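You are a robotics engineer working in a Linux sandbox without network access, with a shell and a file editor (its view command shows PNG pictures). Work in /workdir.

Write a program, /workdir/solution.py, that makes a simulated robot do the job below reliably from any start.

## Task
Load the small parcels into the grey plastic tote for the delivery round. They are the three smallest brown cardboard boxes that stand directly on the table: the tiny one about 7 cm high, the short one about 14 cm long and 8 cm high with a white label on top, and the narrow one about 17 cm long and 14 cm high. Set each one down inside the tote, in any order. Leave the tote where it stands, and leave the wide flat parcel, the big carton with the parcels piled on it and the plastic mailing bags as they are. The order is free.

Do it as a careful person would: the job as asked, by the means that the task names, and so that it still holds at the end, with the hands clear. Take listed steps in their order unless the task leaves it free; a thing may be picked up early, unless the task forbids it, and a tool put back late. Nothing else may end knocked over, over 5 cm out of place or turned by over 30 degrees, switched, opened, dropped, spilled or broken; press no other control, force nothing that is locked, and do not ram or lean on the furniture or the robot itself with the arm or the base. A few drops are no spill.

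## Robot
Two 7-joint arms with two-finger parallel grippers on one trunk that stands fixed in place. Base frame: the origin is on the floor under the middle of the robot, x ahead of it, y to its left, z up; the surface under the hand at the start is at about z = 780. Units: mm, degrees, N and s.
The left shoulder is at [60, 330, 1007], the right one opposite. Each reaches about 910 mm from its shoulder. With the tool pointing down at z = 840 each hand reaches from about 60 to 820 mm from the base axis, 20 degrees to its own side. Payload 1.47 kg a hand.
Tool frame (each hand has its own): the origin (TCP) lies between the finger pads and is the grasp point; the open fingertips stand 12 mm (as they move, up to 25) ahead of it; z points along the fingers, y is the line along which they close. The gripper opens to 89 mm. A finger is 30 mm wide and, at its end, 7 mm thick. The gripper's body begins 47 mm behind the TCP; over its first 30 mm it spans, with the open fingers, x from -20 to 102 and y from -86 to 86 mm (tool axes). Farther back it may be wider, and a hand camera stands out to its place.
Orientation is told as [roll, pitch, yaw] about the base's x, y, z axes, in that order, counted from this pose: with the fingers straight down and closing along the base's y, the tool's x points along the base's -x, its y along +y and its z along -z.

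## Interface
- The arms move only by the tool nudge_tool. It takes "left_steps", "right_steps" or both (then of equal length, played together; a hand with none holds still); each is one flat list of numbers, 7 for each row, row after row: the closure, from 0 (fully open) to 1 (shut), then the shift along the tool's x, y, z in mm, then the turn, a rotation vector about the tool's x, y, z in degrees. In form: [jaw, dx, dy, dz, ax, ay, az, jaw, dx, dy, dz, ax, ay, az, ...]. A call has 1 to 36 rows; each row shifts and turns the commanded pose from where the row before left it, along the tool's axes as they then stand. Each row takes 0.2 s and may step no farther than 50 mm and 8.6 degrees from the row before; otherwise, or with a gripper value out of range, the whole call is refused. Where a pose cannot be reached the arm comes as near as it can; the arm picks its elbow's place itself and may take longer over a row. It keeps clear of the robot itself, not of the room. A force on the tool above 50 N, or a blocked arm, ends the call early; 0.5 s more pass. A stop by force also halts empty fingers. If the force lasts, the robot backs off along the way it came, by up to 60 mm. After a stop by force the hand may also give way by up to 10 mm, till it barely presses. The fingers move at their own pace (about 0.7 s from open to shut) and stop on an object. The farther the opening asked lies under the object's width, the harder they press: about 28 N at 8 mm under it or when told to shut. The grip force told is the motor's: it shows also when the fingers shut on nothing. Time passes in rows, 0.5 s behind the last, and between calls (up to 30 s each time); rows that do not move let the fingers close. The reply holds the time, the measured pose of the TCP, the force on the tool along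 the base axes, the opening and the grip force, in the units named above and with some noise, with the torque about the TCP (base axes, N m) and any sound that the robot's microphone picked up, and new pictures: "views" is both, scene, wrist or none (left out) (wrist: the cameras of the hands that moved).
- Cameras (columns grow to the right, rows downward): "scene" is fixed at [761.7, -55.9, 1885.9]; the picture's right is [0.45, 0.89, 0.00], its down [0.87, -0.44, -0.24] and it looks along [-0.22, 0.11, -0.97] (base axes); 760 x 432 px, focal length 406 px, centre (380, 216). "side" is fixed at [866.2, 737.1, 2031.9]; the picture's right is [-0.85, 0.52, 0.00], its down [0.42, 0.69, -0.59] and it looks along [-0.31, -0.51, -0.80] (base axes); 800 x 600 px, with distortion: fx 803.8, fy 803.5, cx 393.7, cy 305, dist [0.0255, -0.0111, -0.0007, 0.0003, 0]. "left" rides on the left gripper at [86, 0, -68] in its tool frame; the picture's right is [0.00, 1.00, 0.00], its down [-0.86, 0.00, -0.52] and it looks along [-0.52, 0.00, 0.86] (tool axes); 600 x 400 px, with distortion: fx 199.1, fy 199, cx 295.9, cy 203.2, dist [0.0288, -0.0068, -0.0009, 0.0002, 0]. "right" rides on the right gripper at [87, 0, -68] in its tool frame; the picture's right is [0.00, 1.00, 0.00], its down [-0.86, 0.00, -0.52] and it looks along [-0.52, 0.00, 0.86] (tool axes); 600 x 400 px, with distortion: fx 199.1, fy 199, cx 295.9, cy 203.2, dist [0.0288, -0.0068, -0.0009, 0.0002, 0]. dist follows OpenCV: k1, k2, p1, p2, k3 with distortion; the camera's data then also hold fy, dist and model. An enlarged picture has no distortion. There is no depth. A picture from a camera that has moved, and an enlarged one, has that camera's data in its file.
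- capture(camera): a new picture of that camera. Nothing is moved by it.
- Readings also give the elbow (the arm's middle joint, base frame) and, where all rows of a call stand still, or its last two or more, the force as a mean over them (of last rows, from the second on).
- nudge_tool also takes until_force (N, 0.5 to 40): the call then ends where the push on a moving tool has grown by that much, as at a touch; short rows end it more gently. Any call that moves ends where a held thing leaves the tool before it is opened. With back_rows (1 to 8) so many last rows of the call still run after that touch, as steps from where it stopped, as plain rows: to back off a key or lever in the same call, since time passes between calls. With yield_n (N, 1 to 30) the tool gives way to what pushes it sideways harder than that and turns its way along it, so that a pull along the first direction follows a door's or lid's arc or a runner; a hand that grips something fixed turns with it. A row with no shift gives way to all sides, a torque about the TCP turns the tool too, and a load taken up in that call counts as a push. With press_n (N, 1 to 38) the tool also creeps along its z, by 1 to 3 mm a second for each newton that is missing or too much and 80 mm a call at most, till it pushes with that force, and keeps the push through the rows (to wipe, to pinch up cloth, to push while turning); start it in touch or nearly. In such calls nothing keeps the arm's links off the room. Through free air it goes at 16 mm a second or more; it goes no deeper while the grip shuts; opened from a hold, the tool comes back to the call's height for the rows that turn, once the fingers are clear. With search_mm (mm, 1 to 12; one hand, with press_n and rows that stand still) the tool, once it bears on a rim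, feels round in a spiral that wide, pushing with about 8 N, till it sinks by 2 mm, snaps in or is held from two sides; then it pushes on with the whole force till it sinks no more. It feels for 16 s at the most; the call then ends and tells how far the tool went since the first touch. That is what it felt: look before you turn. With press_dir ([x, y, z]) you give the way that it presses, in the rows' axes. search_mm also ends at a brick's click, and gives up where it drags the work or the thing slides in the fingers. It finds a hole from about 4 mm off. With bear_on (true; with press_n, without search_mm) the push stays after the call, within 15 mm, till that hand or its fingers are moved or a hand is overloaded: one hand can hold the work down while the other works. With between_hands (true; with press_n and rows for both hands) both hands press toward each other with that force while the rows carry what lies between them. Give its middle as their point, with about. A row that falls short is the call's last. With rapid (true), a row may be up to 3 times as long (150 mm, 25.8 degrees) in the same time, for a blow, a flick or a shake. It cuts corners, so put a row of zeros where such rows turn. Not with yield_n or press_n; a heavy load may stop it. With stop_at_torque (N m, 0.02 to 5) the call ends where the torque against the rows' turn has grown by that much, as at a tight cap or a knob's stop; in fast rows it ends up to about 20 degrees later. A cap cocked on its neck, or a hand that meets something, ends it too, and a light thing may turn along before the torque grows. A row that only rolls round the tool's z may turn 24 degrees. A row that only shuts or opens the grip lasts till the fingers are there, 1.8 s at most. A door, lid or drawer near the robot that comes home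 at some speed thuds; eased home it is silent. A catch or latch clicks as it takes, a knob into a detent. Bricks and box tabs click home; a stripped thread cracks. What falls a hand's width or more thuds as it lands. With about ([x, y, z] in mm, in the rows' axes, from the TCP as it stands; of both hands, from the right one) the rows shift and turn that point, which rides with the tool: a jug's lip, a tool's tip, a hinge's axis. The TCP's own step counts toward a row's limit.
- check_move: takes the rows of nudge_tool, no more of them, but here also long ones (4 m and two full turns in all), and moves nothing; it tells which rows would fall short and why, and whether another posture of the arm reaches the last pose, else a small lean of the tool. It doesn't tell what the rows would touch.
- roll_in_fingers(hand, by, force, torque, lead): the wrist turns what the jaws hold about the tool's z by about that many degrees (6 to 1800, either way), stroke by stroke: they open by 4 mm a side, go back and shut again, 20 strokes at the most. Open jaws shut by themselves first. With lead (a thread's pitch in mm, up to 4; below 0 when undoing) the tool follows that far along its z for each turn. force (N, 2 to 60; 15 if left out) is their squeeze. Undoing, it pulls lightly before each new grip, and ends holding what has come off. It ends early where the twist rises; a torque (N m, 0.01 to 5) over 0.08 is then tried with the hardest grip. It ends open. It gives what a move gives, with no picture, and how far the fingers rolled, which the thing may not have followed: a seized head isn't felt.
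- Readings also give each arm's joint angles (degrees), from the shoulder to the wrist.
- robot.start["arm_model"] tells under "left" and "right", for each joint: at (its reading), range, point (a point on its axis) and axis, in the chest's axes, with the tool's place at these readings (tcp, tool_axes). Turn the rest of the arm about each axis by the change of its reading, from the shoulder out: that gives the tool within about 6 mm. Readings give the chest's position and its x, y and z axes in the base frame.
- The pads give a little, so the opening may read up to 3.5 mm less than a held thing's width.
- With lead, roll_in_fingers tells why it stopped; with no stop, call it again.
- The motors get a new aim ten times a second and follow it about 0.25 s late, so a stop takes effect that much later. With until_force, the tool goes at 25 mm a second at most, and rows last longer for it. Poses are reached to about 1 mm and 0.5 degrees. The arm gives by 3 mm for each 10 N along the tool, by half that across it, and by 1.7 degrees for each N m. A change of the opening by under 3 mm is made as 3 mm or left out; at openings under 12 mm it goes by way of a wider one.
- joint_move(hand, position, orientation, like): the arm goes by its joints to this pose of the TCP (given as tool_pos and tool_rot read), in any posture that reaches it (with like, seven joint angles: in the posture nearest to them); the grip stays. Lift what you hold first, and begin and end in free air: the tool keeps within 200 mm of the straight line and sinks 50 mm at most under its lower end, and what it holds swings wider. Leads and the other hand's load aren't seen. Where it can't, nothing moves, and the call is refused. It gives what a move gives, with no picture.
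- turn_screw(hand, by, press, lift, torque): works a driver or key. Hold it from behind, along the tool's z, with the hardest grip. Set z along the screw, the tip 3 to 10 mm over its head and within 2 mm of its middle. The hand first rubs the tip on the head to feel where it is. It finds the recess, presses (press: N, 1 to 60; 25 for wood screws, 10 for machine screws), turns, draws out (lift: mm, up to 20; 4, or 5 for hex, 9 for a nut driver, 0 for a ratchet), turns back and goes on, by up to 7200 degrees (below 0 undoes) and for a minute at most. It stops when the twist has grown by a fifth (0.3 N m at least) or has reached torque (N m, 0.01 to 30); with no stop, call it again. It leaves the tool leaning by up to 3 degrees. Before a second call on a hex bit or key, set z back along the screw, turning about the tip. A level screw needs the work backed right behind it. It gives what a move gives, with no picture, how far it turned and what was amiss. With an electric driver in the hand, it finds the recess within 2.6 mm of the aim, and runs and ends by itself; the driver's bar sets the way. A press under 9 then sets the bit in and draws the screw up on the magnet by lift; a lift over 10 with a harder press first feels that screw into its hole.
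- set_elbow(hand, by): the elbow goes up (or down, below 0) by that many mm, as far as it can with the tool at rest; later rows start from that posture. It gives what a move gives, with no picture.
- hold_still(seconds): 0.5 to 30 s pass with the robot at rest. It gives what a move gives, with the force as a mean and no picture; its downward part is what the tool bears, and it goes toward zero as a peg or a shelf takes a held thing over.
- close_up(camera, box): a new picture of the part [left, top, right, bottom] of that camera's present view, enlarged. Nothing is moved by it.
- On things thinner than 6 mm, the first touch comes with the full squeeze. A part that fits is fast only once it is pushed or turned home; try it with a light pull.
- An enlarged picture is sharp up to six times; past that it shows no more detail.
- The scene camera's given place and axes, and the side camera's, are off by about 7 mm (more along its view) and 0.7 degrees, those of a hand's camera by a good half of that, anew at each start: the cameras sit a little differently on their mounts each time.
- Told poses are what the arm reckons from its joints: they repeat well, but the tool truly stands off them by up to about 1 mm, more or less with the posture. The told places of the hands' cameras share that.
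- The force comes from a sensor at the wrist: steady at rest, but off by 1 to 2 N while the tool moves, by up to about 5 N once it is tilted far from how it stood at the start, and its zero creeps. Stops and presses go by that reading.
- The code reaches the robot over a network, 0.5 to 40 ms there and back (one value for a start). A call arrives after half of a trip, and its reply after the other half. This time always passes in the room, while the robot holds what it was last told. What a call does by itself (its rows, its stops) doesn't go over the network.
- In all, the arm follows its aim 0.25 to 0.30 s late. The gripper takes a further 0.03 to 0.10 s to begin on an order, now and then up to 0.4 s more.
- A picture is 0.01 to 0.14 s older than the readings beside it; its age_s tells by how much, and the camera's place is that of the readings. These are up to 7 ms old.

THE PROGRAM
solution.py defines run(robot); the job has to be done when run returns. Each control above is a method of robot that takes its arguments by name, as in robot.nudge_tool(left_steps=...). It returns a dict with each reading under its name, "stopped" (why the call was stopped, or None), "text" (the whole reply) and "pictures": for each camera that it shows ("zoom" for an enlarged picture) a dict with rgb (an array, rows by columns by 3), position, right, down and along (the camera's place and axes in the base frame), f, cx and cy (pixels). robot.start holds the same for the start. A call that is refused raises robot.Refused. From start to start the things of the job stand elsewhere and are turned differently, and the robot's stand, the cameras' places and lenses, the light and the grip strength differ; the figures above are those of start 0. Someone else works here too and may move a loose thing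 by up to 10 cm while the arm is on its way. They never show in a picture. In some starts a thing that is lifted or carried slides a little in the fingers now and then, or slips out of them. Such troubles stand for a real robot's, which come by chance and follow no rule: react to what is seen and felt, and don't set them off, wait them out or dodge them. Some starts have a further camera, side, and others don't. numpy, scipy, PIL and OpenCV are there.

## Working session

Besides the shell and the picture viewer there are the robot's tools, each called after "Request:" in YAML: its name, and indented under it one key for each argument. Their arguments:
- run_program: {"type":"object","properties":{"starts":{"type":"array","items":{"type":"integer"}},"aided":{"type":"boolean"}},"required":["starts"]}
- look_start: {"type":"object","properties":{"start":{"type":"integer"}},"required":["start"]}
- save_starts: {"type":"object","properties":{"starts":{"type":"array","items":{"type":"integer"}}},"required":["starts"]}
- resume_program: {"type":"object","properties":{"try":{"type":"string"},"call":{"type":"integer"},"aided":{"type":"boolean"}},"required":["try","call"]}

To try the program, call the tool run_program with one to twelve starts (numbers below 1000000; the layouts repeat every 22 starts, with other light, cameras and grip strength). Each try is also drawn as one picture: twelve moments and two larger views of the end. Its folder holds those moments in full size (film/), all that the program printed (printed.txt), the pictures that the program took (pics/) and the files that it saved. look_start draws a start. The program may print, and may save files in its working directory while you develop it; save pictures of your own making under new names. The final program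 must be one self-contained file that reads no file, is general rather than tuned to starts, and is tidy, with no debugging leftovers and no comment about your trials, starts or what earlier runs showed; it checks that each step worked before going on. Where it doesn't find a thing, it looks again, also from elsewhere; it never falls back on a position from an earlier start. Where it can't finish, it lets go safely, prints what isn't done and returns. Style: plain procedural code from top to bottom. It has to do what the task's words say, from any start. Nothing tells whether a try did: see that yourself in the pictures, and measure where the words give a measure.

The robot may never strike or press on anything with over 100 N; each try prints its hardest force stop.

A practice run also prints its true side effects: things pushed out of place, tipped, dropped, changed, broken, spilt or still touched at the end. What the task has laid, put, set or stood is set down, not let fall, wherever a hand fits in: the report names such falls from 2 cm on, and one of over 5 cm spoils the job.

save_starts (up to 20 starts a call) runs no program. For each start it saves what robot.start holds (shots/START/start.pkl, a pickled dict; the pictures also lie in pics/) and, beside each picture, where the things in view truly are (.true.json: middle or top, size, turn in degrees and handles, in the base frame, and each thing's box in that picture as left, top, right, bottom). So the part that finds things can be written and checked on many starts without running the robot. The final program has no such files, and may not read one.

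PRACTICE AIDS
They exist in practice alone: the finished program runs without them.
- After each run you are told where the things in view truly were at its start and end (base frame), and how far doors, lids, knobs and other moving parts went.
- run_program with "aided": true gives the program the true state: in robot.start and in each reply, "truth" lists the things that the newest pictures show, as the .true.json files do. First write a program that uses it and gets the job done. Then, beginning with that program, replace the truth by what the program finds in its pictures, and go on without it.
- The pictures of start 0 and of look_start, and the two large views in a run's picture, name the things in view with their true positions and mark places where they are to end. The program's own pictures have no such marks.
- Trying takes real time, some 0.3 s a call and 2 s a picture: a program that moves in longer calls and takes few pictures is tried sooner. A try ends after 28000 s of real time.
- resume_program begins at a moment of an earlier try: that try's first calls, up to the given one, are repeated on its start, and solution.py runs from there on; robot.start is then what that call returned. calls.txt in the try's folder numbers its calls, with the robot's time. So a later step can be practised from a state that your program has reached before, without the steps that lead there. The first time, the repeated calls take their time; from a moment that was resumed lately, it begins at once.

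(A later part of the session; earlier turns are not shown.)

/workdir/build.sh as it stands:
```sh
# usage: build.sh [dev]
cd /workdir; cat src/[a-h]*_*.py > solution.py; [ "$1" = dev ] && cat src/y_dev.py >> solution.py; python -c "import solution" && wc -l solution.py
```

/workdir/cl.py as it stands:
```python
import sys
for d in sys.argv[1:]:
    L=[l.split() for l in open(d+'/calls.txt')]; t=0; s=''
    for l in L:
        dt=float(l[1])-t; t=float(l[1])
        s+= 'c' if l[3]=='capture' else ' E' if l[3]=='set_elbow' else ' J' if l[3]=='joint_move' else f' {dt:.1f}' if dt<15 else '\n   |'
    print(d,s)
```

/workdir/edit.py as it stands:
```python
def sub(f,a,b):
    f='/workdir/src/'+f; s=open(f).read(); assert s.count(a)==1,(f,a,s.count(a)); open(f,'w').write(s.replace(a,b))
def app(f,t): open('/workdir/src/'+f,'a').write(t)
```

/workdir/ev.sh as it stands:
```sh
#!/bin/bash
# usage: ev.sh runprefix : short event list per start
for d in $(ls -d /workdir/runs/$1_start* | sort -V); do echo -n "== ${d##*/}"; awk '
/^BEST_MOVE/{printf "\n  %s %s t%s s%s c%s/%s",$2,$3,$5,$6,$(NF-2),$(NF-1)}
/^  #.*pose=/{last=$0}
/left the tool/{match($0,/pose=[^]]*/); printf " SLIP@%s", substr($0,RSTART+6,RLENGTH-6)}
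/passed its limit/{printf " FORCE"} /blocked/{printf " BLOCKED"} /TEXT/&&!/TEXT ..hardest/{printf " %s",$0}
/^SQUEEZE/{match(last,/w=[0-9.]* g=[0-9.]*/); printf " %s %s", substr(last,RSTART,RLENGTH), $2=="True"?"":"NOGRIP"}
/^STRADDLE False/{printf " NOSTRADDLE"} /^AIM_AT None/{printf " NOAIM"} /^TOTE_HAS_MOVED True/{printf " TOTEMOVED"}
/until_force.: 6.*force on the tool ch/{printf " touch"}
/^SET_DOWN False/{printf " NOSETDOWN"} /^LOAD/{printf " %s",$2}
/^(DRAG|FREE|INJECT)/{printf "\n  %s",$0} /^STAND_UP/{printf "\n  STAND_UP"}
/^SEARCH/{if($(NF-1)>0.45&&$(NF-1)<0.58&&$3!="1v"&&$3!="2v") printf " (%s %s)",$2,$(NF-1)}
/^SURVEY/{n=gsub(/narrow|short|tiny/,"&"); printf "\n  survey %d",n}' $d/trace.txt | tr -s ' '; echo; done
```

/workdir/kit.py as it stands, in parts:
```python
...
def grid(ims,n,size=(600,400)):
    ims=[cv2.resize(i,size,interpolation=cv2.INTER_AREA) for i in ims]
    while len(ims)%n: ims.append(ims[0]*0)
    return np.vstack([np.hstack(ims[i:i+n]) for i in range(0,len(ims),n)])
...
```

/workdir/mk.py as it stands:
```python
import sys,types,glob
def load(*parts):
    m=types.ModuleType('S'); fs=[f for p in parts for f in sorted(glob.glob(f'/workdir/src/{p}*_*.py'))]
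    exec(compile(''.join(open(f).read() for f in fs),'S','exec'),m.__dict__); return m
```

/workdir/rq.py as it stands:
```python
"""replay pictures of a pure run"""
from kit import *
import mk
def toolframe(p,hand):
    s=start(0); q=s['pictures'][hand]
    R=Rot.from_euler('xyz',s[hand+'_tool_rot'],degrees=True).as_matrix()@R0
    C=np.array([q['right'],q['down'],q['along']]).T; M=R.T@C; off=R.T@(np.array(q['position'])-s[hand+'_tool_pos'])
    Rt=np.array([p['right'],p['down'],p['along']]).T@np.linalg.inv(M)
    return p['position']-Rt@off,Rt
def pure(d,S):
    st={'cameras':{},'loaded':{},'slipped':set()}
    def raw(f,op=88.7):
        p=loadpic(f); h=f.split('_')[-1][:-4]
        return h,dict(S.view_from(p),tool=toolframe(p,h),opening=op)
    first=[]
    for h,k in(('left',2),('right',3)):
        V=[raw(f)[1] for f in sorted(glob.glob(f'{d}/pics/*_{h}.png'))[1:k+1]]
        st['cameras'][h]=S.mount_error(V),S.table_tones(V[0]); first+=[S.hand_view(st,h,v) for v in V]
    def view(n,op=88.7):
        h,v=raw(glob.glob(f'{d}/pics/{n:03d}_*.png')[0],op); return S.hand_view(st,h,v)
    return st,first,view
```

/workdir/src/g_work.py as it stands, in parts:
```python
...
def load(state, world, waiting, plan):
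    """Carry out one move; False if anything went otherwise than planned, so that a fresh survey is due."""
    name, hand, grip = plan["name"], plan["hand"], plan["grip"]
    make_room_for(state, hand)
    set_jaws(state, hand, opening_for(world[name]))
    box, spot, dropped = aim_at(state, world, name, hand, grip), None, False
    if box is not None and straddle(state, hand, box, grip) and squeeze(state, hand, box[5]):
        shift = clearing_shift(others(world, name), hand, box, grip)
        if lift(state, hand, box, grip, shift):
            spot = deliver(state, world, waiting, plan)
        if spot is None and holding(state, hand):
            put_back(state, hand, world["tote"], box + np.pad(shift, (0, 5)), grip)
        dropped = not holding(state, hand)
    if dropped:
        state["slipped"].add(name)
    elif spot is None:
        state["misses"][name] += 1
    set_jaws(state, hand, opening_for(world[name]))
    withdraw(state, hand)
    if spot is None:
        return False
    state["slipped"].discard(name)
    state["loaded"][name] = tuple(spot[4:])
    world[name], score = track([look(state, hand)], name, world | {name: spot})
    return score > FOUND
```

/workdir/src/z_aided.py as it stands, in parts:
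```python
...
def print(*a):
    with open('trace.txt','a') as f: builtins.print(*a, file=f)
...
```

```bash
cd /workdir && python - <<'E'
from edit import *
sub('g_work.py','''    if dropped:
        state["slipped"].add(name)
    elif spot is None:
''','''    if dropped:
        print(f"The {name} parcel has left the fingers; looking for it again.")
        state["slipped"].add(name)
    elif spot is None:
        print(f"The {name} parcel could not be loaded as planned; looking again.")
''')
E
./build.sh; for p in 010 015 016 017 018 019; do ./ev.sh $p; done | grep -o "\(tiny\|short\|narrow\) \(left\|right\).*SLIP@[^T]*" | awk '{n=$1; sub(/.*SLIP@/,""); print n,$0}' | sort -k4 -n -t' ' | cut -c1-60
```

```text
1179 solution.py
tiny 815.2, -231.0, 942.1, 4.1, 15.1 False (tiny 0.52)
tiny 668.5, -129.5, 948.8, 20.0, 0.3 False
tiny 813.2, -174.3, 951.4, 74.6, 40.2 False
short 561.6, -37.4, 954.3, -12.5, 0.2 False (short 0.51)
tiny 668.4, -129.9, 956.5, 19.8, -0.2 False
tiny 816.2, -230.5, 959.5, 4.8, 16.3 False (tiny 0.50)
tiny 811.3, -168.5, 964.4, 69.2, 35.0 False
tiny 651.7, -119.7, 968.9, 10.9, 0.7 False
short 676.7, -82.6, 976.6, 51.2, 0.1 False
tiny 813.2, -171.3, 982.0, 74.1, 40.7 False
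short 676.2, -103.0, 985.9, 16.4, 0.0 False
short 708.2, -128.7, 986.8, 84.2, 0.3 False
tiny 808.2, -170.9, 990.3, 72.3, 36.1 False
tiny 814.8, -229.4, 998.0, 5.7, 18.6 
narrow 630.8, 70.6, 1017.7, -91.2, 0.1 False
narrow 611.8, 140.8, 1022.4, 3.2, 15.8 False (narrow 0.49)
short 764.1, 20.0, 1023.9, 0.6, 28.0 
narrow 543.8, 229.7, 1026.6, -33.3, -0.0 False (narrow 0.48)
narrow 655.9, 174.6, 1044.7, -51.3, 0.4 False (narrow 0.51)
narrow 582.6, 228.9, 1048.4, -47.9, -0.2 False (narrow 0.48)
tiny 698.2, -163.1, 1051.9, -41.6, 1.2 
short 677.5, -100.5, 1060.0, 15.9, 1.9 False
narrow 581.3, 232.6, 1077.9, -48.9, -0.1 False (narrow 0.49)
tiny 685.1, -154.4, 1080.4, -37.5, 1.3 
tiny 599.2, -175.8, 1084.2, 13.5, 1.6 
tiny 815.8, -165.1, 1088.0, 68.6, 39.9 False (carton 0.56) (
short 764.0, 20.3, 1094.1, -0.8, 28.8 
short 566.1, -39.9, 1096.7, -12.7, -0.1 
short 708.9, -130.1, 1097.1, 83.3, 3.8 
short 738.7, -16.6, 1104.9, -13.1, 25.2 
short 751.2, -144.9, 1107.6, 82.7, 19.7 
short 759.6, 14.6, 1108.5, -0.8, 30.4 False (tiny 0.56)
short 739.2, -83.1, 1114.9, 96.2, 32.1 
tiny 467.6, -164.7, 1129.8, -0.3, 34.8 
narrow 638.4, 96.3, 1158.0, 3.8, 24.9 
```

Request:
run_program:
  starts: [144,145,146,147,148,150,151,152,153,154,155,157]

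```text
start 144: the program ran to its end; ended at 249 s after 91 calls; force stops 0; side effects: none; picture: runs/022_start144/film.png
truly, at the start (base frame, mm): narrow parcel middle [621.0, 97.0, 849.0], turned -121.0 degrees; tote top [478.0, -280.0, 784.0], turned 96.0 degrees; short parcel middle [808.0, -53.0, 822.0], turned 82.0 degrees; tiny parcel middle [815.0, -231.0, 813.0], turned 5.0 degrees; tote box middle [478.0, -280.0, 870.0], turned 96.0 degrees; right elastic cord middle [476.0, 681.0, 744.0]; mailing bag middle [697.0, -625.0, 795.0], turned -70.0 degrees; wide flat parcel middle [826.0, -385.0, 811.0], turned -98.0 degrees
truly, at the end (base frame, mm): narrow parcel middle [492.0, -290.0, 853.0], turned -84.0 degrees; tote top [478.0, -280.0, 784.0], turned 96.0 degrees; short parcel middle [483.0, -194.0, 826.0], turned 96.0 degrees; tiny parcel middle [523.0, -371.0, 817.0], turned 5.0 degrees
All three parcels are set down in the tote.

start 145: the program ran to its end; ended at 262 s after 91 calls; force stops 0; side effects: none; picture: runs/022_start145/film.png
truly, at the start (base frame, mm): narrow parcel middle [818.0, 212.0, 849.0], turned -94.0 degrees; tote top [415.0, -166.0, 784.0], turned 93.0 degrees; short parcel middle [678.0, -83.0, 822.0], turned 142.0 degrees; tiny parcel middle [822.0, -148.0, 813.0], turned -111.0 degrees; tote box middle [415.0, -166.0, 870.0], turned 93.0 degrees; right elastic cord middle [426.0, 731.0, 744.0]
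truly, at the end (base frame, mm): narrow parcel middle [452.0, -152.0, 853.0], turned -87.0 degrees; tote top [415.0, -166.0, 784.0], turned 93.0 degrees; short parcel middle [433.0, -248.0, 826.0], turned 93.0 degrees; tiny parcel middle [424.0, -45.0, 817.0], turned -87.0 degrees
All three parcels are set down in the tote.

start 146: the program ran to its end; ended at 267 s after 90 calls; force stops 0; side effects: none; picture: runs/022_start146/film.png
truly, at the start (base frame, mm): narrow parcel middle [692.0, 80.0, 849.0], turned 82.0 degrees; tote top [400.0, -300.0, 784.0], turned -90.0 degrees; short parcel middle [709.0, -130.0, 822.0], turned -6.0 degrees; tiny parcel middle [822.0, -198.0, 813.0], turned -111.0 degrees; tote box middle [400.0, -300.0, 870.0], turned -90.0 degrees; right elastic cord middle [426.0, 681.0, 744.0]
truly, at the end (base frame, mm): narrow parcel middle [427.0, -312.0, 853.0], turned 90.0 degrees; tote top [400.0, -300.0, 784.0], turned -90.0 degrees; short parcel middle [413.0, -215.0, 826.0], turned -90.0 degrees; tiny parcel middle [365.0, -419.0, 817.0], turned 90.0 degrees
All three parcels are set down in the tote.

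start 147: the program ran to its end; ended at 253 s after 91 calls; force stops 0; side effects: none; picture: runs/022_start147/film.png
truly, at the start (base frame, mm): narrow parcel middle [598.0, 190.0, 849.0], turned 96.0 degrees; tote top [414.0, -250.0, 784.0], turned -90.0 degrees; short parcel middle [698.0, -10.0, 822.0], turned 109.0 degrees; tiny parcel middle [685.0, -154.0, 813.0], turned 143.0 degrees; tote box middle [414.0, -250.0, 870.0], turned -90.0 degrees
truly, at the end (base frame, mm): narrow parcel middle [453.0, -175.0, 853.0], turned 0.0 degrees; tote top [414.0, -250.0, 784.0], turned -90.0 degrees; short parcel middle [379.0, -320.0, 826.0], turned 90.0 degrees; tiny parcel middle [355.0, -164.0, 817.0], turned 179.0 degrees
All three parcels are set down in the tote.

start 148: the program ran to its end; ended at 268 s after 91 calls; force stops 0; side effects: none; picture: runs/022_start148/film.png
truly, at the start (base frame, mm): narrow parcel middle [650.0, 77.0, 849.0], turned -152.0 degrees; tote top [363.0, -159.0, 784.0], turned 88.0 degrees; short parcel middle [673.0, -222.0, 822.0], turned -84.0 degrees; tiny parcel middle [822.0, -198.0, 813.0], turned -111.0 degrees; right elastic cord middle [426.0, 681.0, 744.0]; tote box middle [363.0, -159.0, 870.0], turned 88.0 degrees; mailing bag middle [647.0, -625.0, 795.0], turned -70.0 degrees; wide flat parcel middle [776.0, -385.0, 811.0], turned -98.0 degrees
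truly, at the end (base frame, mm): narrow parcel middle [352.0, -171.0, 853.0], turned 88.0 degrees; tote top [363.0, -159.0, 784.0], turned 88.0 degrees; short parcel middle [379.0, -77.0, 826.0], turned -92.0 degrees; tiny parcel middle [396.0, -281.0, 817.0], turned 87.0 degrees
All three parcels are set down in the tote.

start 150: the program ran to its end; ended at 251 s after 90 calls; force stops 0; side effects: none; picture: runs/022_start150/film.png
truly, at the start (base frame, mm): narrow parcel middle [592.0, 31.0, 849.0], turned 103.0 degrees; tote top [350.0, -300.0, 784.0], turned -90.0 degrees; short parcel middle [628.0, -100.0, 822.0], turned -105.0 degrees; tiny parcel middle [712.0, -229.0, 813.0], turned -149.0 degrees; tote box middle [350.0, -300.0, 870.0], turned -90.0 degrees
truly, at the end (base frame, mm): narrow parcel middle [388.0, -372.0, 853.0], turned 0.0 degrees; tote top [350.0, -300.0, 784.0], turned -90.0 degrees; short parcel middle [314.0, -226.0, 826.0], turned -90.0 degrees; tiny parcel middle [291.0, -383.0, 817.0], turned 180.0 degrees
All three parcels are set down in the tote.

start 151: the program ran to its end; ended at 257 s after 90 calls; force stops 0; side effects: none; picture: runs/022_start151/film.png
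truly, at the start (base frame, mm): narrow parcel middle [508.0, 121.0, 849.0], turned -161.0 degrees; tote top [378.0, -260.0, 784.0], turned 109.0 degrees; short parcel middle [699.0, -60.0, 822.0], turned -163.0 degrees; tiny parcel middle [822.0, -198.0, 813.0], turned -111.0 degrees; tote box middle [378.0, -260.0, 870.0], turned 109.0 degrees
truly, at the end (base frame, mm): narrow parcel middle [340.0, -260.0, 853.0], turned 108.0 degrees; tote top [378.0, -260.0, 784.0], turned 109.0 degrees; short parcel middle [361.0, -354.0, 826.0], turned 109.0 degrees; tiny parcel middle [308.0, -156.0, 817.0], turned -72.0 degrees
All three parcels are set down in the tote.

start 152: the program ran to its end; ended at 259 s after 91 calls; force stops 0; side effects: none; picture: runs/022_start152/film.png
truly, at the start (base frame, mm): narrow parcel middle [655.0, 176.0, 849.0], turned -141.0 degrees; tote top [400.0, -200.0, 784.0], turned -90.0 degrees; short parcel middle [668.0, -132.0, 822.0], turned 82.0 degrees; tiny parcel middle [822.0, -98.0, 813.0], turned -111.0 degrees; tote box middle [400.0, -200.0, 870.0], turned -90.0 degrees; wide flat parcel middle [776.0, -285.0, 811.0], turned -98.0 degrees; right elastic cord middle [426.0, 781.0, 744.0]
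truly, at the end (base frame, mm): narrow parcel middle [438.0, -125.0, 853.0], turned -180.0 degrees; tote top [400.0, -200.0, 784.0], turned -90.0 degrees; short parcel middle [369.0, -273.0, 826.0], turned 90.0 degrees; tiny parcel middle [329.0, -117.0, 817.0], turned -1.0 degrees
All three parcels are set down in the tote.

start 153: the program ran to its end; ended at 262 s after 90 calls; force stops 0; side effects: none; picture: runs/022_start153/film.png
truly, at the start (base frame, mm): narrow parcel middle [501.0, 114.0, 849.0], turned -16.0 degrees; tote top [350.0, -300.0, 784.0], turned -90.0 degrees; short parcel middle [594.0, -88.0, 822.0], turned -2.0 degrees; tiny parcel middle [720.0, -93.0, 813.0], turned -60.0 degrees; tote box middle [350.0, -300.0, 870.0], turned -90.0 degrees
truly, at the end (base frame, mm): narrow parcel middle [327.0, -372.0, 853.0], turned -90.0 degrees; tote top [350.0, -300.0, 784.0], turned -90.0 degrees; short parcel middle [389.0, -204.0, 826.0], turned 0.0 degrees; tiny parcel middle [279.0, -263.0, 817.0], turned 180.0 degrees
All three parcels are set down in the tote.

start 154: the program ran to its end; ended at 257 s after 92 calls; force stops 0; side effects: none; picture: runs/022_start154/film.png
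truly, at the start (base frame, mm): narrow parcel middle [683.0, 187.0, 849.0], turned 94.0 degrees; tote top [400.0, -250.0, 784.0], turned -90.0 degrees; short parcel middle [658.0, -91.0, 822.0], turned -73.0 degrees; tiny parcel middle [822.0, -148.0, 813.0], turned -111.0 degrees; tote box middle [400.0, -250.0, 870.0], turned -90.0 degrees; right elastic cord middle [426.0, 731.0, 744.0]
truly, at the end (base frame, mm): narrow parcel middle [362.0, -240.0, 853.0], turned 90.0 degrees; tote top [400.0, -250.0, 784.0], turned -90.0 degrees; short parcel middle [412.0, -335.0, 826.0], turned -90.0 degrees; tiny parcel middle [364.0, -132.0, 817.0], turned -90.0 degrees
All three parcels are set down in the tote.

start 155: the program ran to its end; ended at 460 s after 158 calls; force stops 0; side effects: none; picture: runs/022_start155/film.png
truly, at the start (base frame, mm): narrow parcel middle [581.0, 231.0, 849.0], turned -138.0 degrees; tote top [400.0, -200.0, 784.0], turned -90.0 degrees; short parcel middle [730.0, 10.0, 822.0], turned -101.0 degrees; tiny parcel middle [653.0, -120.0, 813.0], turned -169.0 degrees; tote box middle [400.0, -200.0, 870.0], turned -90.0 degrees; right elastic cord middle [426.0, 781.0, 744.0]
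truly, at the end (base frame, mm): narrow parcel middle [436.0, -128.0, 853.0], turned -180.0 degrees; tote top [400.0, -200.0, 784.0], turned -90.0 degrees; short parcel middle [396.0, -273.0, 826.0], turned -90.0 degrees; tiny parcel middle [342.0, -140.0, 817.0], turned 180.0 degrees
The short parcel has left the fingers; looking for it again.
The narrow parcel could not be loaded as planned; looking again.
All three parcels are set down in the tote.

start 157: the program ran to its end; ended at 256 s after 92 calls; force stops 0; side effects: none; picture: runs/022_start157/film.png
truly, at the start (base frame, mm): narrow parcel middle [584.0, 130.0, 849.0], turned -76.0 degrees; tote top [400.0, -200.0, 784.0], turned -90.0 degrees; short parcel middle [647.0, -25.0, 822.0], turned 49.0 degrees; tiny parcel middle [822.0, -98.0, 813.0], turned -111.0 degrees; tote box middle [400.0, -200.0, 870.0], turned -90.0 degrees; wide flat parcel middle [776.0, -285.0, 811.0], turned -98.0 degrees
truly, at the end (base frame, mm): narrow parcel middle [438.0, -139.0, 853.0], turned 180.0 degrees; tote top [400.0, -200.0, 784.0], turned -90.0 degrees; short parcel middle [367.0, -272.0, 826.0], turned 90.0 degrees; tiny parcel middle [329.0, -115.0, 817.0], turned 1.0 degrees
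All three parcels are set down in the tote.
```

```bash
cd /workdir && cp -r src bak/src_1840 && cp solution.py bak/solution_pure_1840.py; python cl.py runs/022_start155; ls runs/022_start155/pics | grep png | tr '\n' ' '
```

```text
runs/022_start155  7.2 6.6c 2.1c 4.2c 4.5c 3.2c 2.3c
   | 3.0 E 4.5c 5.4c 1.6 4.4 1.5 3.1 3.2cc E 10.0 4.6 1.4 1.9 2.3c 4.0 4.9 E 3.8c 5.5c 1.7 4.2 1.3 1.4 2.6 1.4 1.9 1.4 2.6c 2.0c 3.7c 1.4 4.4c 3.2c 2.2c
   | 4.7 E 3.8c 5.7c 1.7 4.1 1.3 1.2 3.2 3.7cc E 9.9 2.7 1.8 1.3 1.9 2.2c 4.6 E 1.6c 5.7c 1.6 4.4 1.5 3.6 3.3cc E 8.9 2.7 3.6 E 8.9 2.7 1.4 E 8.7 1.1 1.4 1.9 1.8 2.5c 2.0c 3.7c 4.5c 3.2c 2.2c
   | 4.0 E 1.7c 5.5c 1.6 4.4 2.0 3.4 3.3cc E 9.9 3.8 1.3 2.0 1.9c 3.5c 2.0c 3.6c 4.5c 3.2c 2.2c
   |
000_left.png 000_right.png 000_scene.png 000_side.png 005_left.png 007_left.png 010_scene.png 012_right.png 015_right.png 017_right.png 024_right.png 027_right.png 035_right.png 036_scene.png 045_right.png 052_left.png 054_left.png 066_left.png 069_left.png 071_scene.png 074_right.png 077_right.png 079_right.png 085_left.png 088_left.png 096_left.png 097_scene.png 106_left.png 111_left.png 113_left.png 120_left.png 121_scene.png 139_left.png 141_left.png 143_scene.png 145_right.png 147_right.png 149_right.png 155_left.png 157_left.png 164_left.png 165_scene.png 172_left.png 175_left.png 177_left.png 179_scene.png 181_right.png 183_right.png 185_right.png 
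```

View /workdir/runs/022_start155/film.png

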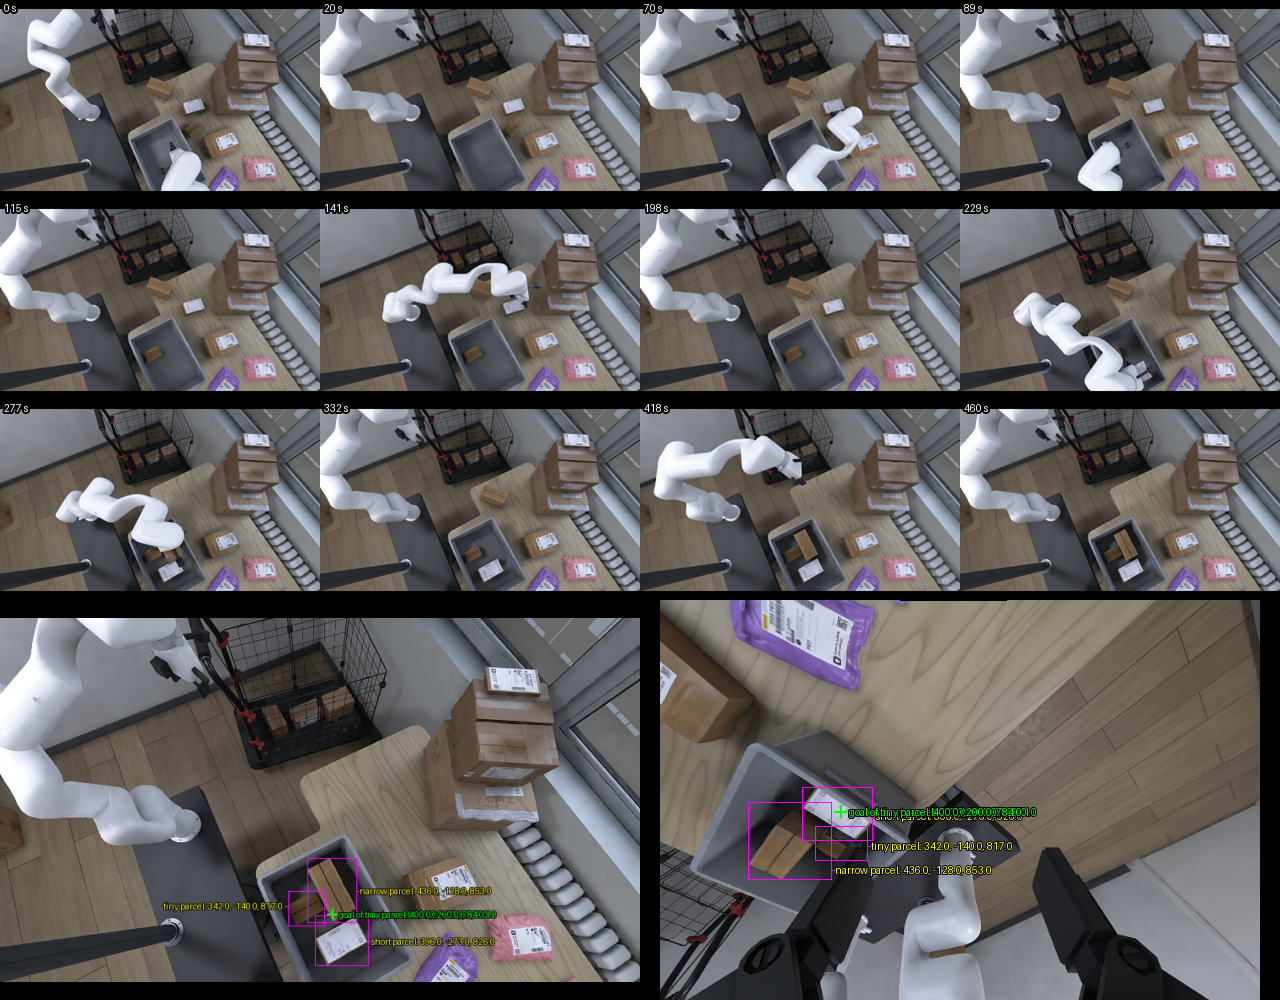

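```bash
cd /workdir && python - <<'E'
from kit import *
d='runs/022_start155/pics/'
cv2.imwrite('v.png',grid([cv2.imread(d+f+'.png') for f in('113_left','120_left','164_left','121_scene','139_left','165_scene')],3,(660,440)))
E
```

```text
(no output)
```

View /workdir/v.png

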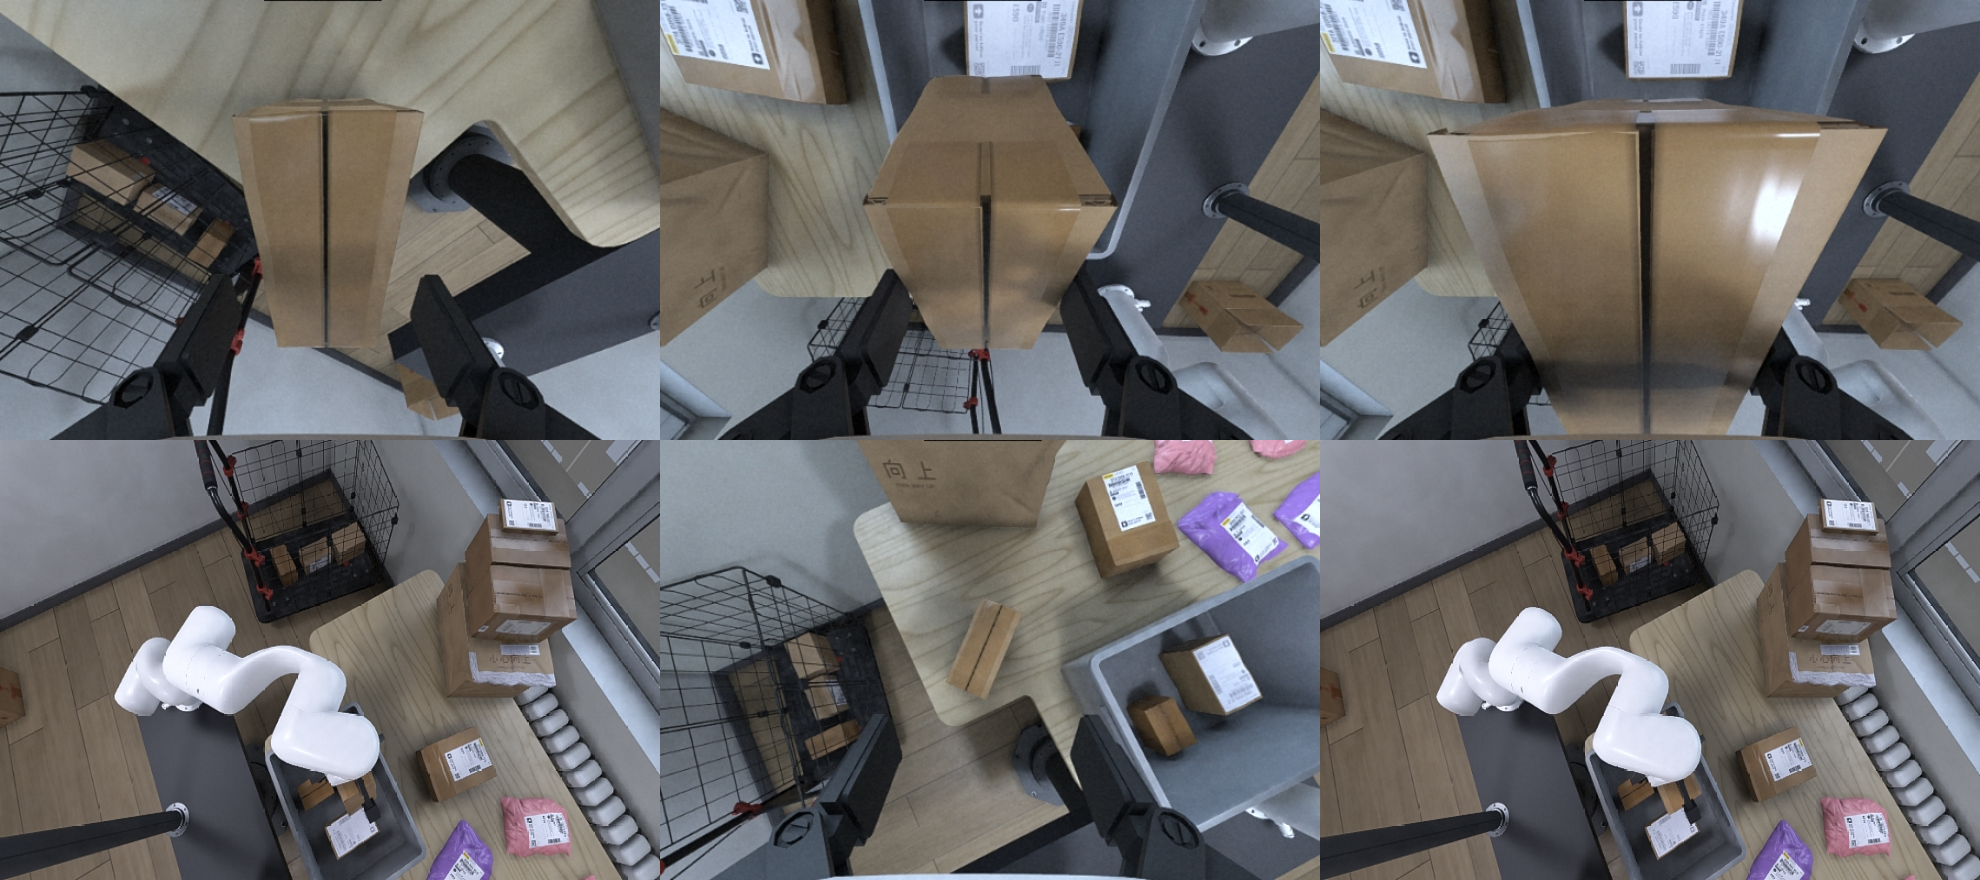

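Request:
run_program:
  starts: [158,159,160,161,162,163,164,165,166,167,168,171]

```text
start 158: the program ran to its end; ended at 258 s after 91 calls; force stops 0; side effects: none; picture: runs/023_start158/film.png
truly, at the start (base frame, mm): narrow parcel middle [527.0, 175.0, 849.0], turned 163.0 degrees; tote top [376.0, -171.0, 784.0], turned 81.0 degrees; short parcel middle [758.0, 16.0, 822.0], turned -90.0 degrees; tiny parcel middle [776.0, -130.0, 813.0], turned 29.0 degrees; tote box middle [376.0, -171.0, 870.0], turned 81.0 degrees
truly, at the end (base frame, mm): narrow parcel middle [356.0, -83.0, 853.0], turned 82.0 degrees; tote top [376.0, -171.0, 784.0], turned 81.0 degrees; short parcel middle [414.0, -260.0, 826.0], turned -98.0 degrees; tiny parcel middle [347.0, -166.0, 817.0], turned 172.0 degrees
All three parcels are set down in the tote.

start 159: the program ran to its end; ended at 257 s after 90 calls; force stops 0; side effects: none; picture: runs/023_start159/film.png
truly, at the start (base frame, mm): narrow parcel middle [598.0, 156.0, 849.0], turned -48.0 degrees; tote top [400.0, -200.0, 784.0], turned -90.0 degrees; short parcel middle [655.0, -49.0, 822.0], turned -65.0 degrees; tiny parcel middle [822.0, -98.0, 813.0], turned -111.0 degrees; tote box middle [400.0, -200.0, 870.0], turned -90.0 degrees; right elastic cord middle [426.0, 781.0, 744.0]; wide flat parcel middle [776.0, -285.0, 811.0], turned -98.0 degrees
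truly, at the end (base frame, mm): narrow parcel middle [437.0, -187.0, 853.0], turned -90.0 degrees; tote top [400.0, -200.0, 784.0], turned -90.0 degrees; short parcel middle [413.0, -282.0, 826.0], turned -90.0 degrees; tiny parcel middle [366.0, -83.0, 817.0], turned -90.0 degrees
All three parcels are set down in the tote.

start 160: the program ran to its end; ended at 273 s after 93 calls; force stops 0; side effects: none; picture: runs/023_start160/film.png
truly, at the start (base frame, mm): narrow parcel middle [600.0, 107.0, 849.0], turned -5.0 degrees; tote top [400.0, -250.0, 784.0], turned -90.0 degrees; short parcel middle [753.0, -143.0, 822.0], turned 172.0 degrees; tiny parcel middle [620.0, -178.0, 813.0], turned 177.0 degrees; tote box middle [400.0, -250.0, 870.0], turned -90.0 degrees; wide flat parcel middle [776.0, -335.0, 811.0], turned -98.0 degrees; mailing bag middle [647.0, -575.0, 795.0], turned -70.0 degrees
truly, at the end (base frame, mm): narrow parcel middle [436.0, -164.0, 853.0], turned 0.0 degrees; tote top [400.0, -250.0, 784.0], turned -90.0 degrees; short parcel middle [425.0, -323.0, 826.0], turned 90.0 degrees; tiny parcel middle [331.0, -202.0, 817.0], turned -180.0 degrees
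All three parcels are set down in the tote.

start 161: the program ran to its end; ended at 270 s after 92 calls; force stops 0; side effects: none; picture: runs/023_start161/film.png
truly, at the start (base frame, mm): narrow parcel middle [513.0, 79.0, 849.0], turned -130.0 degrees; tote top [400.0, -250.0, 784.0], turned -90.0 degrees; short parcel middle [686.0, 1.0, 822.0], turned 7.0 degrees; tiny parcel middle [822.0, -148.0, 813.0], turned -111.0 degrees; tote box middle [400.0, -250.0, 870.0], turned -90.0 degrees; wide flat parcel middle [776.0, -335.0, 811.0], turned -98.0 degrees
truly, at the end (base frame, mm): narrow parcel middle [365.0, -262.0, 853.0], turned -90.0 degrees; tote top [400.0, -250.0, 784.0], turned -90.0 degrees; short parcel middle [387.0, -166.0, 826.0], turned -90.0 degrees; tiny parcel middle [365.0, -369.0, 817.0], turned 90.0 degrees
All three parcels are set down in the tote.

start 162: the program ran to its end; ended at 259 s after 90 calls; force stops 0; side effects: none; picture: runs/023_start162/film.png
truly, at the start (base frame, mm): narrow parcel middle [632.0, 76.0, 849.0], turned 179.0 degrees; tote top [371.0, -218.0, 784.0], turned 88.0 degrees; short parcel middle [739.0, -84.0, 822.0], turned 6.0 degrees; tiny parcel middle [620.0, -234.0, 813.0], turned -169.0 degrees; tote box middle [371.0, -218.0, 870.0], turned 88.0 degrees; wide flat parcel middle [726.0, -385.0, 811.0], turned -98.0 degrees
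truly, at the end (base frame, mm): narrow parcel middle [335.0, -132.0, 853.0], turned 88.0 degrees; tote top [371.0, -218.0, 784.0], turned 88.0 degrees; short parcel middle [416.0, -304.0, 826.0], turned -92.0 degrees; tiny parcel middle [335.0, -216.0, 817.0], turned 179.0 degrees
All three parcels are set down in the tote.

start 163: the program ran to its end; ended at 261 s after 91 calls; force stops 0; side effects: none; picture: runs/023_start163/film.png
truly, at the start (base frame, mm): narrow parcel middle [564.0, 125.0, 849.0], turned 154.0 degrees; tote top [400.0, -250.0, 784.0], turned -90.0 degrees; short parcel middle [675.0, -102.0, 822.0], turned -74.0 degrees; tiny parcel middle [822.0, -148.0, 813.0], turned -111.0 degrees; tote box middle [400.0, -250.0, 870.0], turned -90.0 degrees; wide flat parcel middle [776.0, -335.0, 811.0], turned -98.0 degrees; mailing bag middle [647.0, -575.0, 795.0], turned -70.0 degrees
truly, at the end (base frame, mm): narrow parcel middle [415.0, -263.0, 853.0], turned 90.0 degrees; tote top [400.0, -250.0, 784.0], turned -90.0 degrees; short parcel middle [414.0, -167.0, 826.0], turned -90.0 degrees; tiny parcel middle [368.0, -370.0, 817.0], turned 90.0 degrees
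All three parcels are set down in the tote.

start 164: the program ran to its end; ended at 266 s after 94 calls; force stops 0; side effects: none; picture: runs/023_start164/film.png
truly, at the start (base frame, mm): narrow parcel middle [660.0, 137.0, 849.0], turned 57.0 degrees; tote top [365.0, -231.0, 784.0], turned 89.0 degrees; short parcel middle [739.0, -17.0, 822.0], turned 75.0 degrees; tiny parcel middle [711.0, -181.0, 813.0], turned 31.0 degrees; tote box middle [365.0, -231.0, 870.0], turned 89.0 degrees; right elastic cord middle [426.0, 731.0, 744.0]
truly, at the end (base frame, mm): narrow parcel middle [404.0, -148.0, 853.0], turned -1.0 degrees; tote top [365.0, -231.0, 784.0], turned 89.0 degrees; short parcel middle [343.0, -301.0, 826.0], turned 89.0 degrees; tiny parcel middle [295.0, -168.0, 817.0], turned -1.0 degrees
All three parcels are set down in the tote.

start 165: the program ran to its end; ended at 408 s after 148 calls; force stops 0; side effects: none; picture: runs/023_start165/film.png
truly, at the start (base frame, mm): narrow parcel middle [504.0, 121.0, 849.0], turned -42.0 degrees; tote top [381.0, -237.0, 784.0], turned 88.0 degrees; short parcel middle [722.0, 9.0, 822.0], turned -68.0 degrees; tiny parcel middle [669.0, -130.0, 813.0], turned 20.0 degrees; tote box middle [381.0, -237.0, 870.0], turned 88.0 degrees
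truly, at the end (base frame, mm): narrow parcel middle [421.0, -161.0, 853.0], turned -2.0 degrees; tote top [381.0, -237.0, 784.0], turned 88.0 degrees; short parcel middle [403.0, -311.0, 826.0], turned -91.0 degrees; tiny parcel middle [322.0, -186.0, 817.0], turned -2.0 degrees
The tiny parcel has left the fingers; looking for it again.
The tiny parcel has left the fingers; looking for it again.
All three parcels are set down in the tote.

start 166: the program ran to its end; ended at 261 s after 92 calls; force stops 0; side effects: none; picture: runs/023_start166/film.png
truly, at the start (base frame, mm): narrow parcel middle [621.0, 97.0, 849.0], turned -121.0 degrees; tote top [478.0, -280.0, 784.0], turned 96.0 degrees; short parcel middle [808.0, -53.0, 822.0], turned 82.0 degrees; tiny parcel middle [815.0, -231.0, 813.0], turned 5.0 degrees; tote box middle [478.0, -280.0, 870.0], turned 96.0 degrees; right elastic cord middle [476.0, 681.0, 744.0]
truly, at the end (base frame, mm): narrow parcel middle [437.0, -198.0, 853.0], turned -174.0 degrees; tote top [478.0, -280.0, 784.0], turned 96.0 degrees; short parcel middle [500.0, -349.0, 826.0], turned 95.0 degrees; tiny parcel middle [521.0, -180.0, 817.0], turned 96.0 degrees
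All three parcels are set down in the tote.

start 167: the program ran to its end; ended at 341 s after 117 calls; force stops 0; side effects: none; picture: runs/023_start167/film.png
truly, at the start (base frame, mm): narrow parcel middle [818.0, 212.0, 849.0], turned -94.0 degrees; tote top [415.0, -166.0, 784.0], turned 93.0 degrees; short parcel middle [678.0, -83.0, 822.0], turned 142.0 degrees; tiny parcel middle [822.0, -148.0, 813.0], turned -111.0 degrees; tote box middle [415.0, -166.0, 870.0], turned 93.0 degrees; right elastic cord middle [426.0, 731.0, 744.0]; wide flat parcel middle [776.0, -335.0, 811.0], turned -98.0 degrees
truly, at the end (base frame, mm): narrow parcel middle [403.0, -154.0, 853.0], turned -87.0 degrees; tote top [415.0, -166.0, 784.0], turned 93.0 degrees; short parcel middle [432.0, -249.0, 826.0], turned 93.0 degrees; tiny parcel middle [434.0, -56.0, 817.0], turned -87.0 degrees
The tiny parcel has left the fingers; looking for it again.
All three parcels are set down in the tote.

start 168: the program ran to its end; ended at 267 s after 91 calls; force stops 0; side effects: none; picture: runs/023_start168/film.png
truly, at the start (base frame, mm): narrow parcel middle [692.0, 80.0, 849.0], turned 82.0 degrees; tote top [400.0, -300.0, 784.0], turned -90.0 degrees; short parcel middle [709.0, -130.0, 822.0], turned -6.0 degrees; tiny parcel middle [822.0, -198.0, 813.0], turned -111.0 degrees; tote box middle [400.0, -300.0, 870.0], turned -90.0 degrees; wide flat parcel middle [776.0, -385.0, 811.0], turned -98.0 degrees; mailing bag middle [647.0, -625.0, 795.0], turned -70.0 degrees
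truly, at the end (base frame, mm): narrow parcel middle [424.0, -310.0, 853.0], turned 90.0 degrees; tote top [400.0, -300.0, 784.0], turned -90.0 degrees; short parcel middle [413.0, -213.0, 826.0], turned -90.0 degrees; tiny parcel middle [366.0, -416.0, 817.0], turned 90.0 degrees
All three parcels are set down in the tote.

start 171: the simulator could not run this start; take another
```

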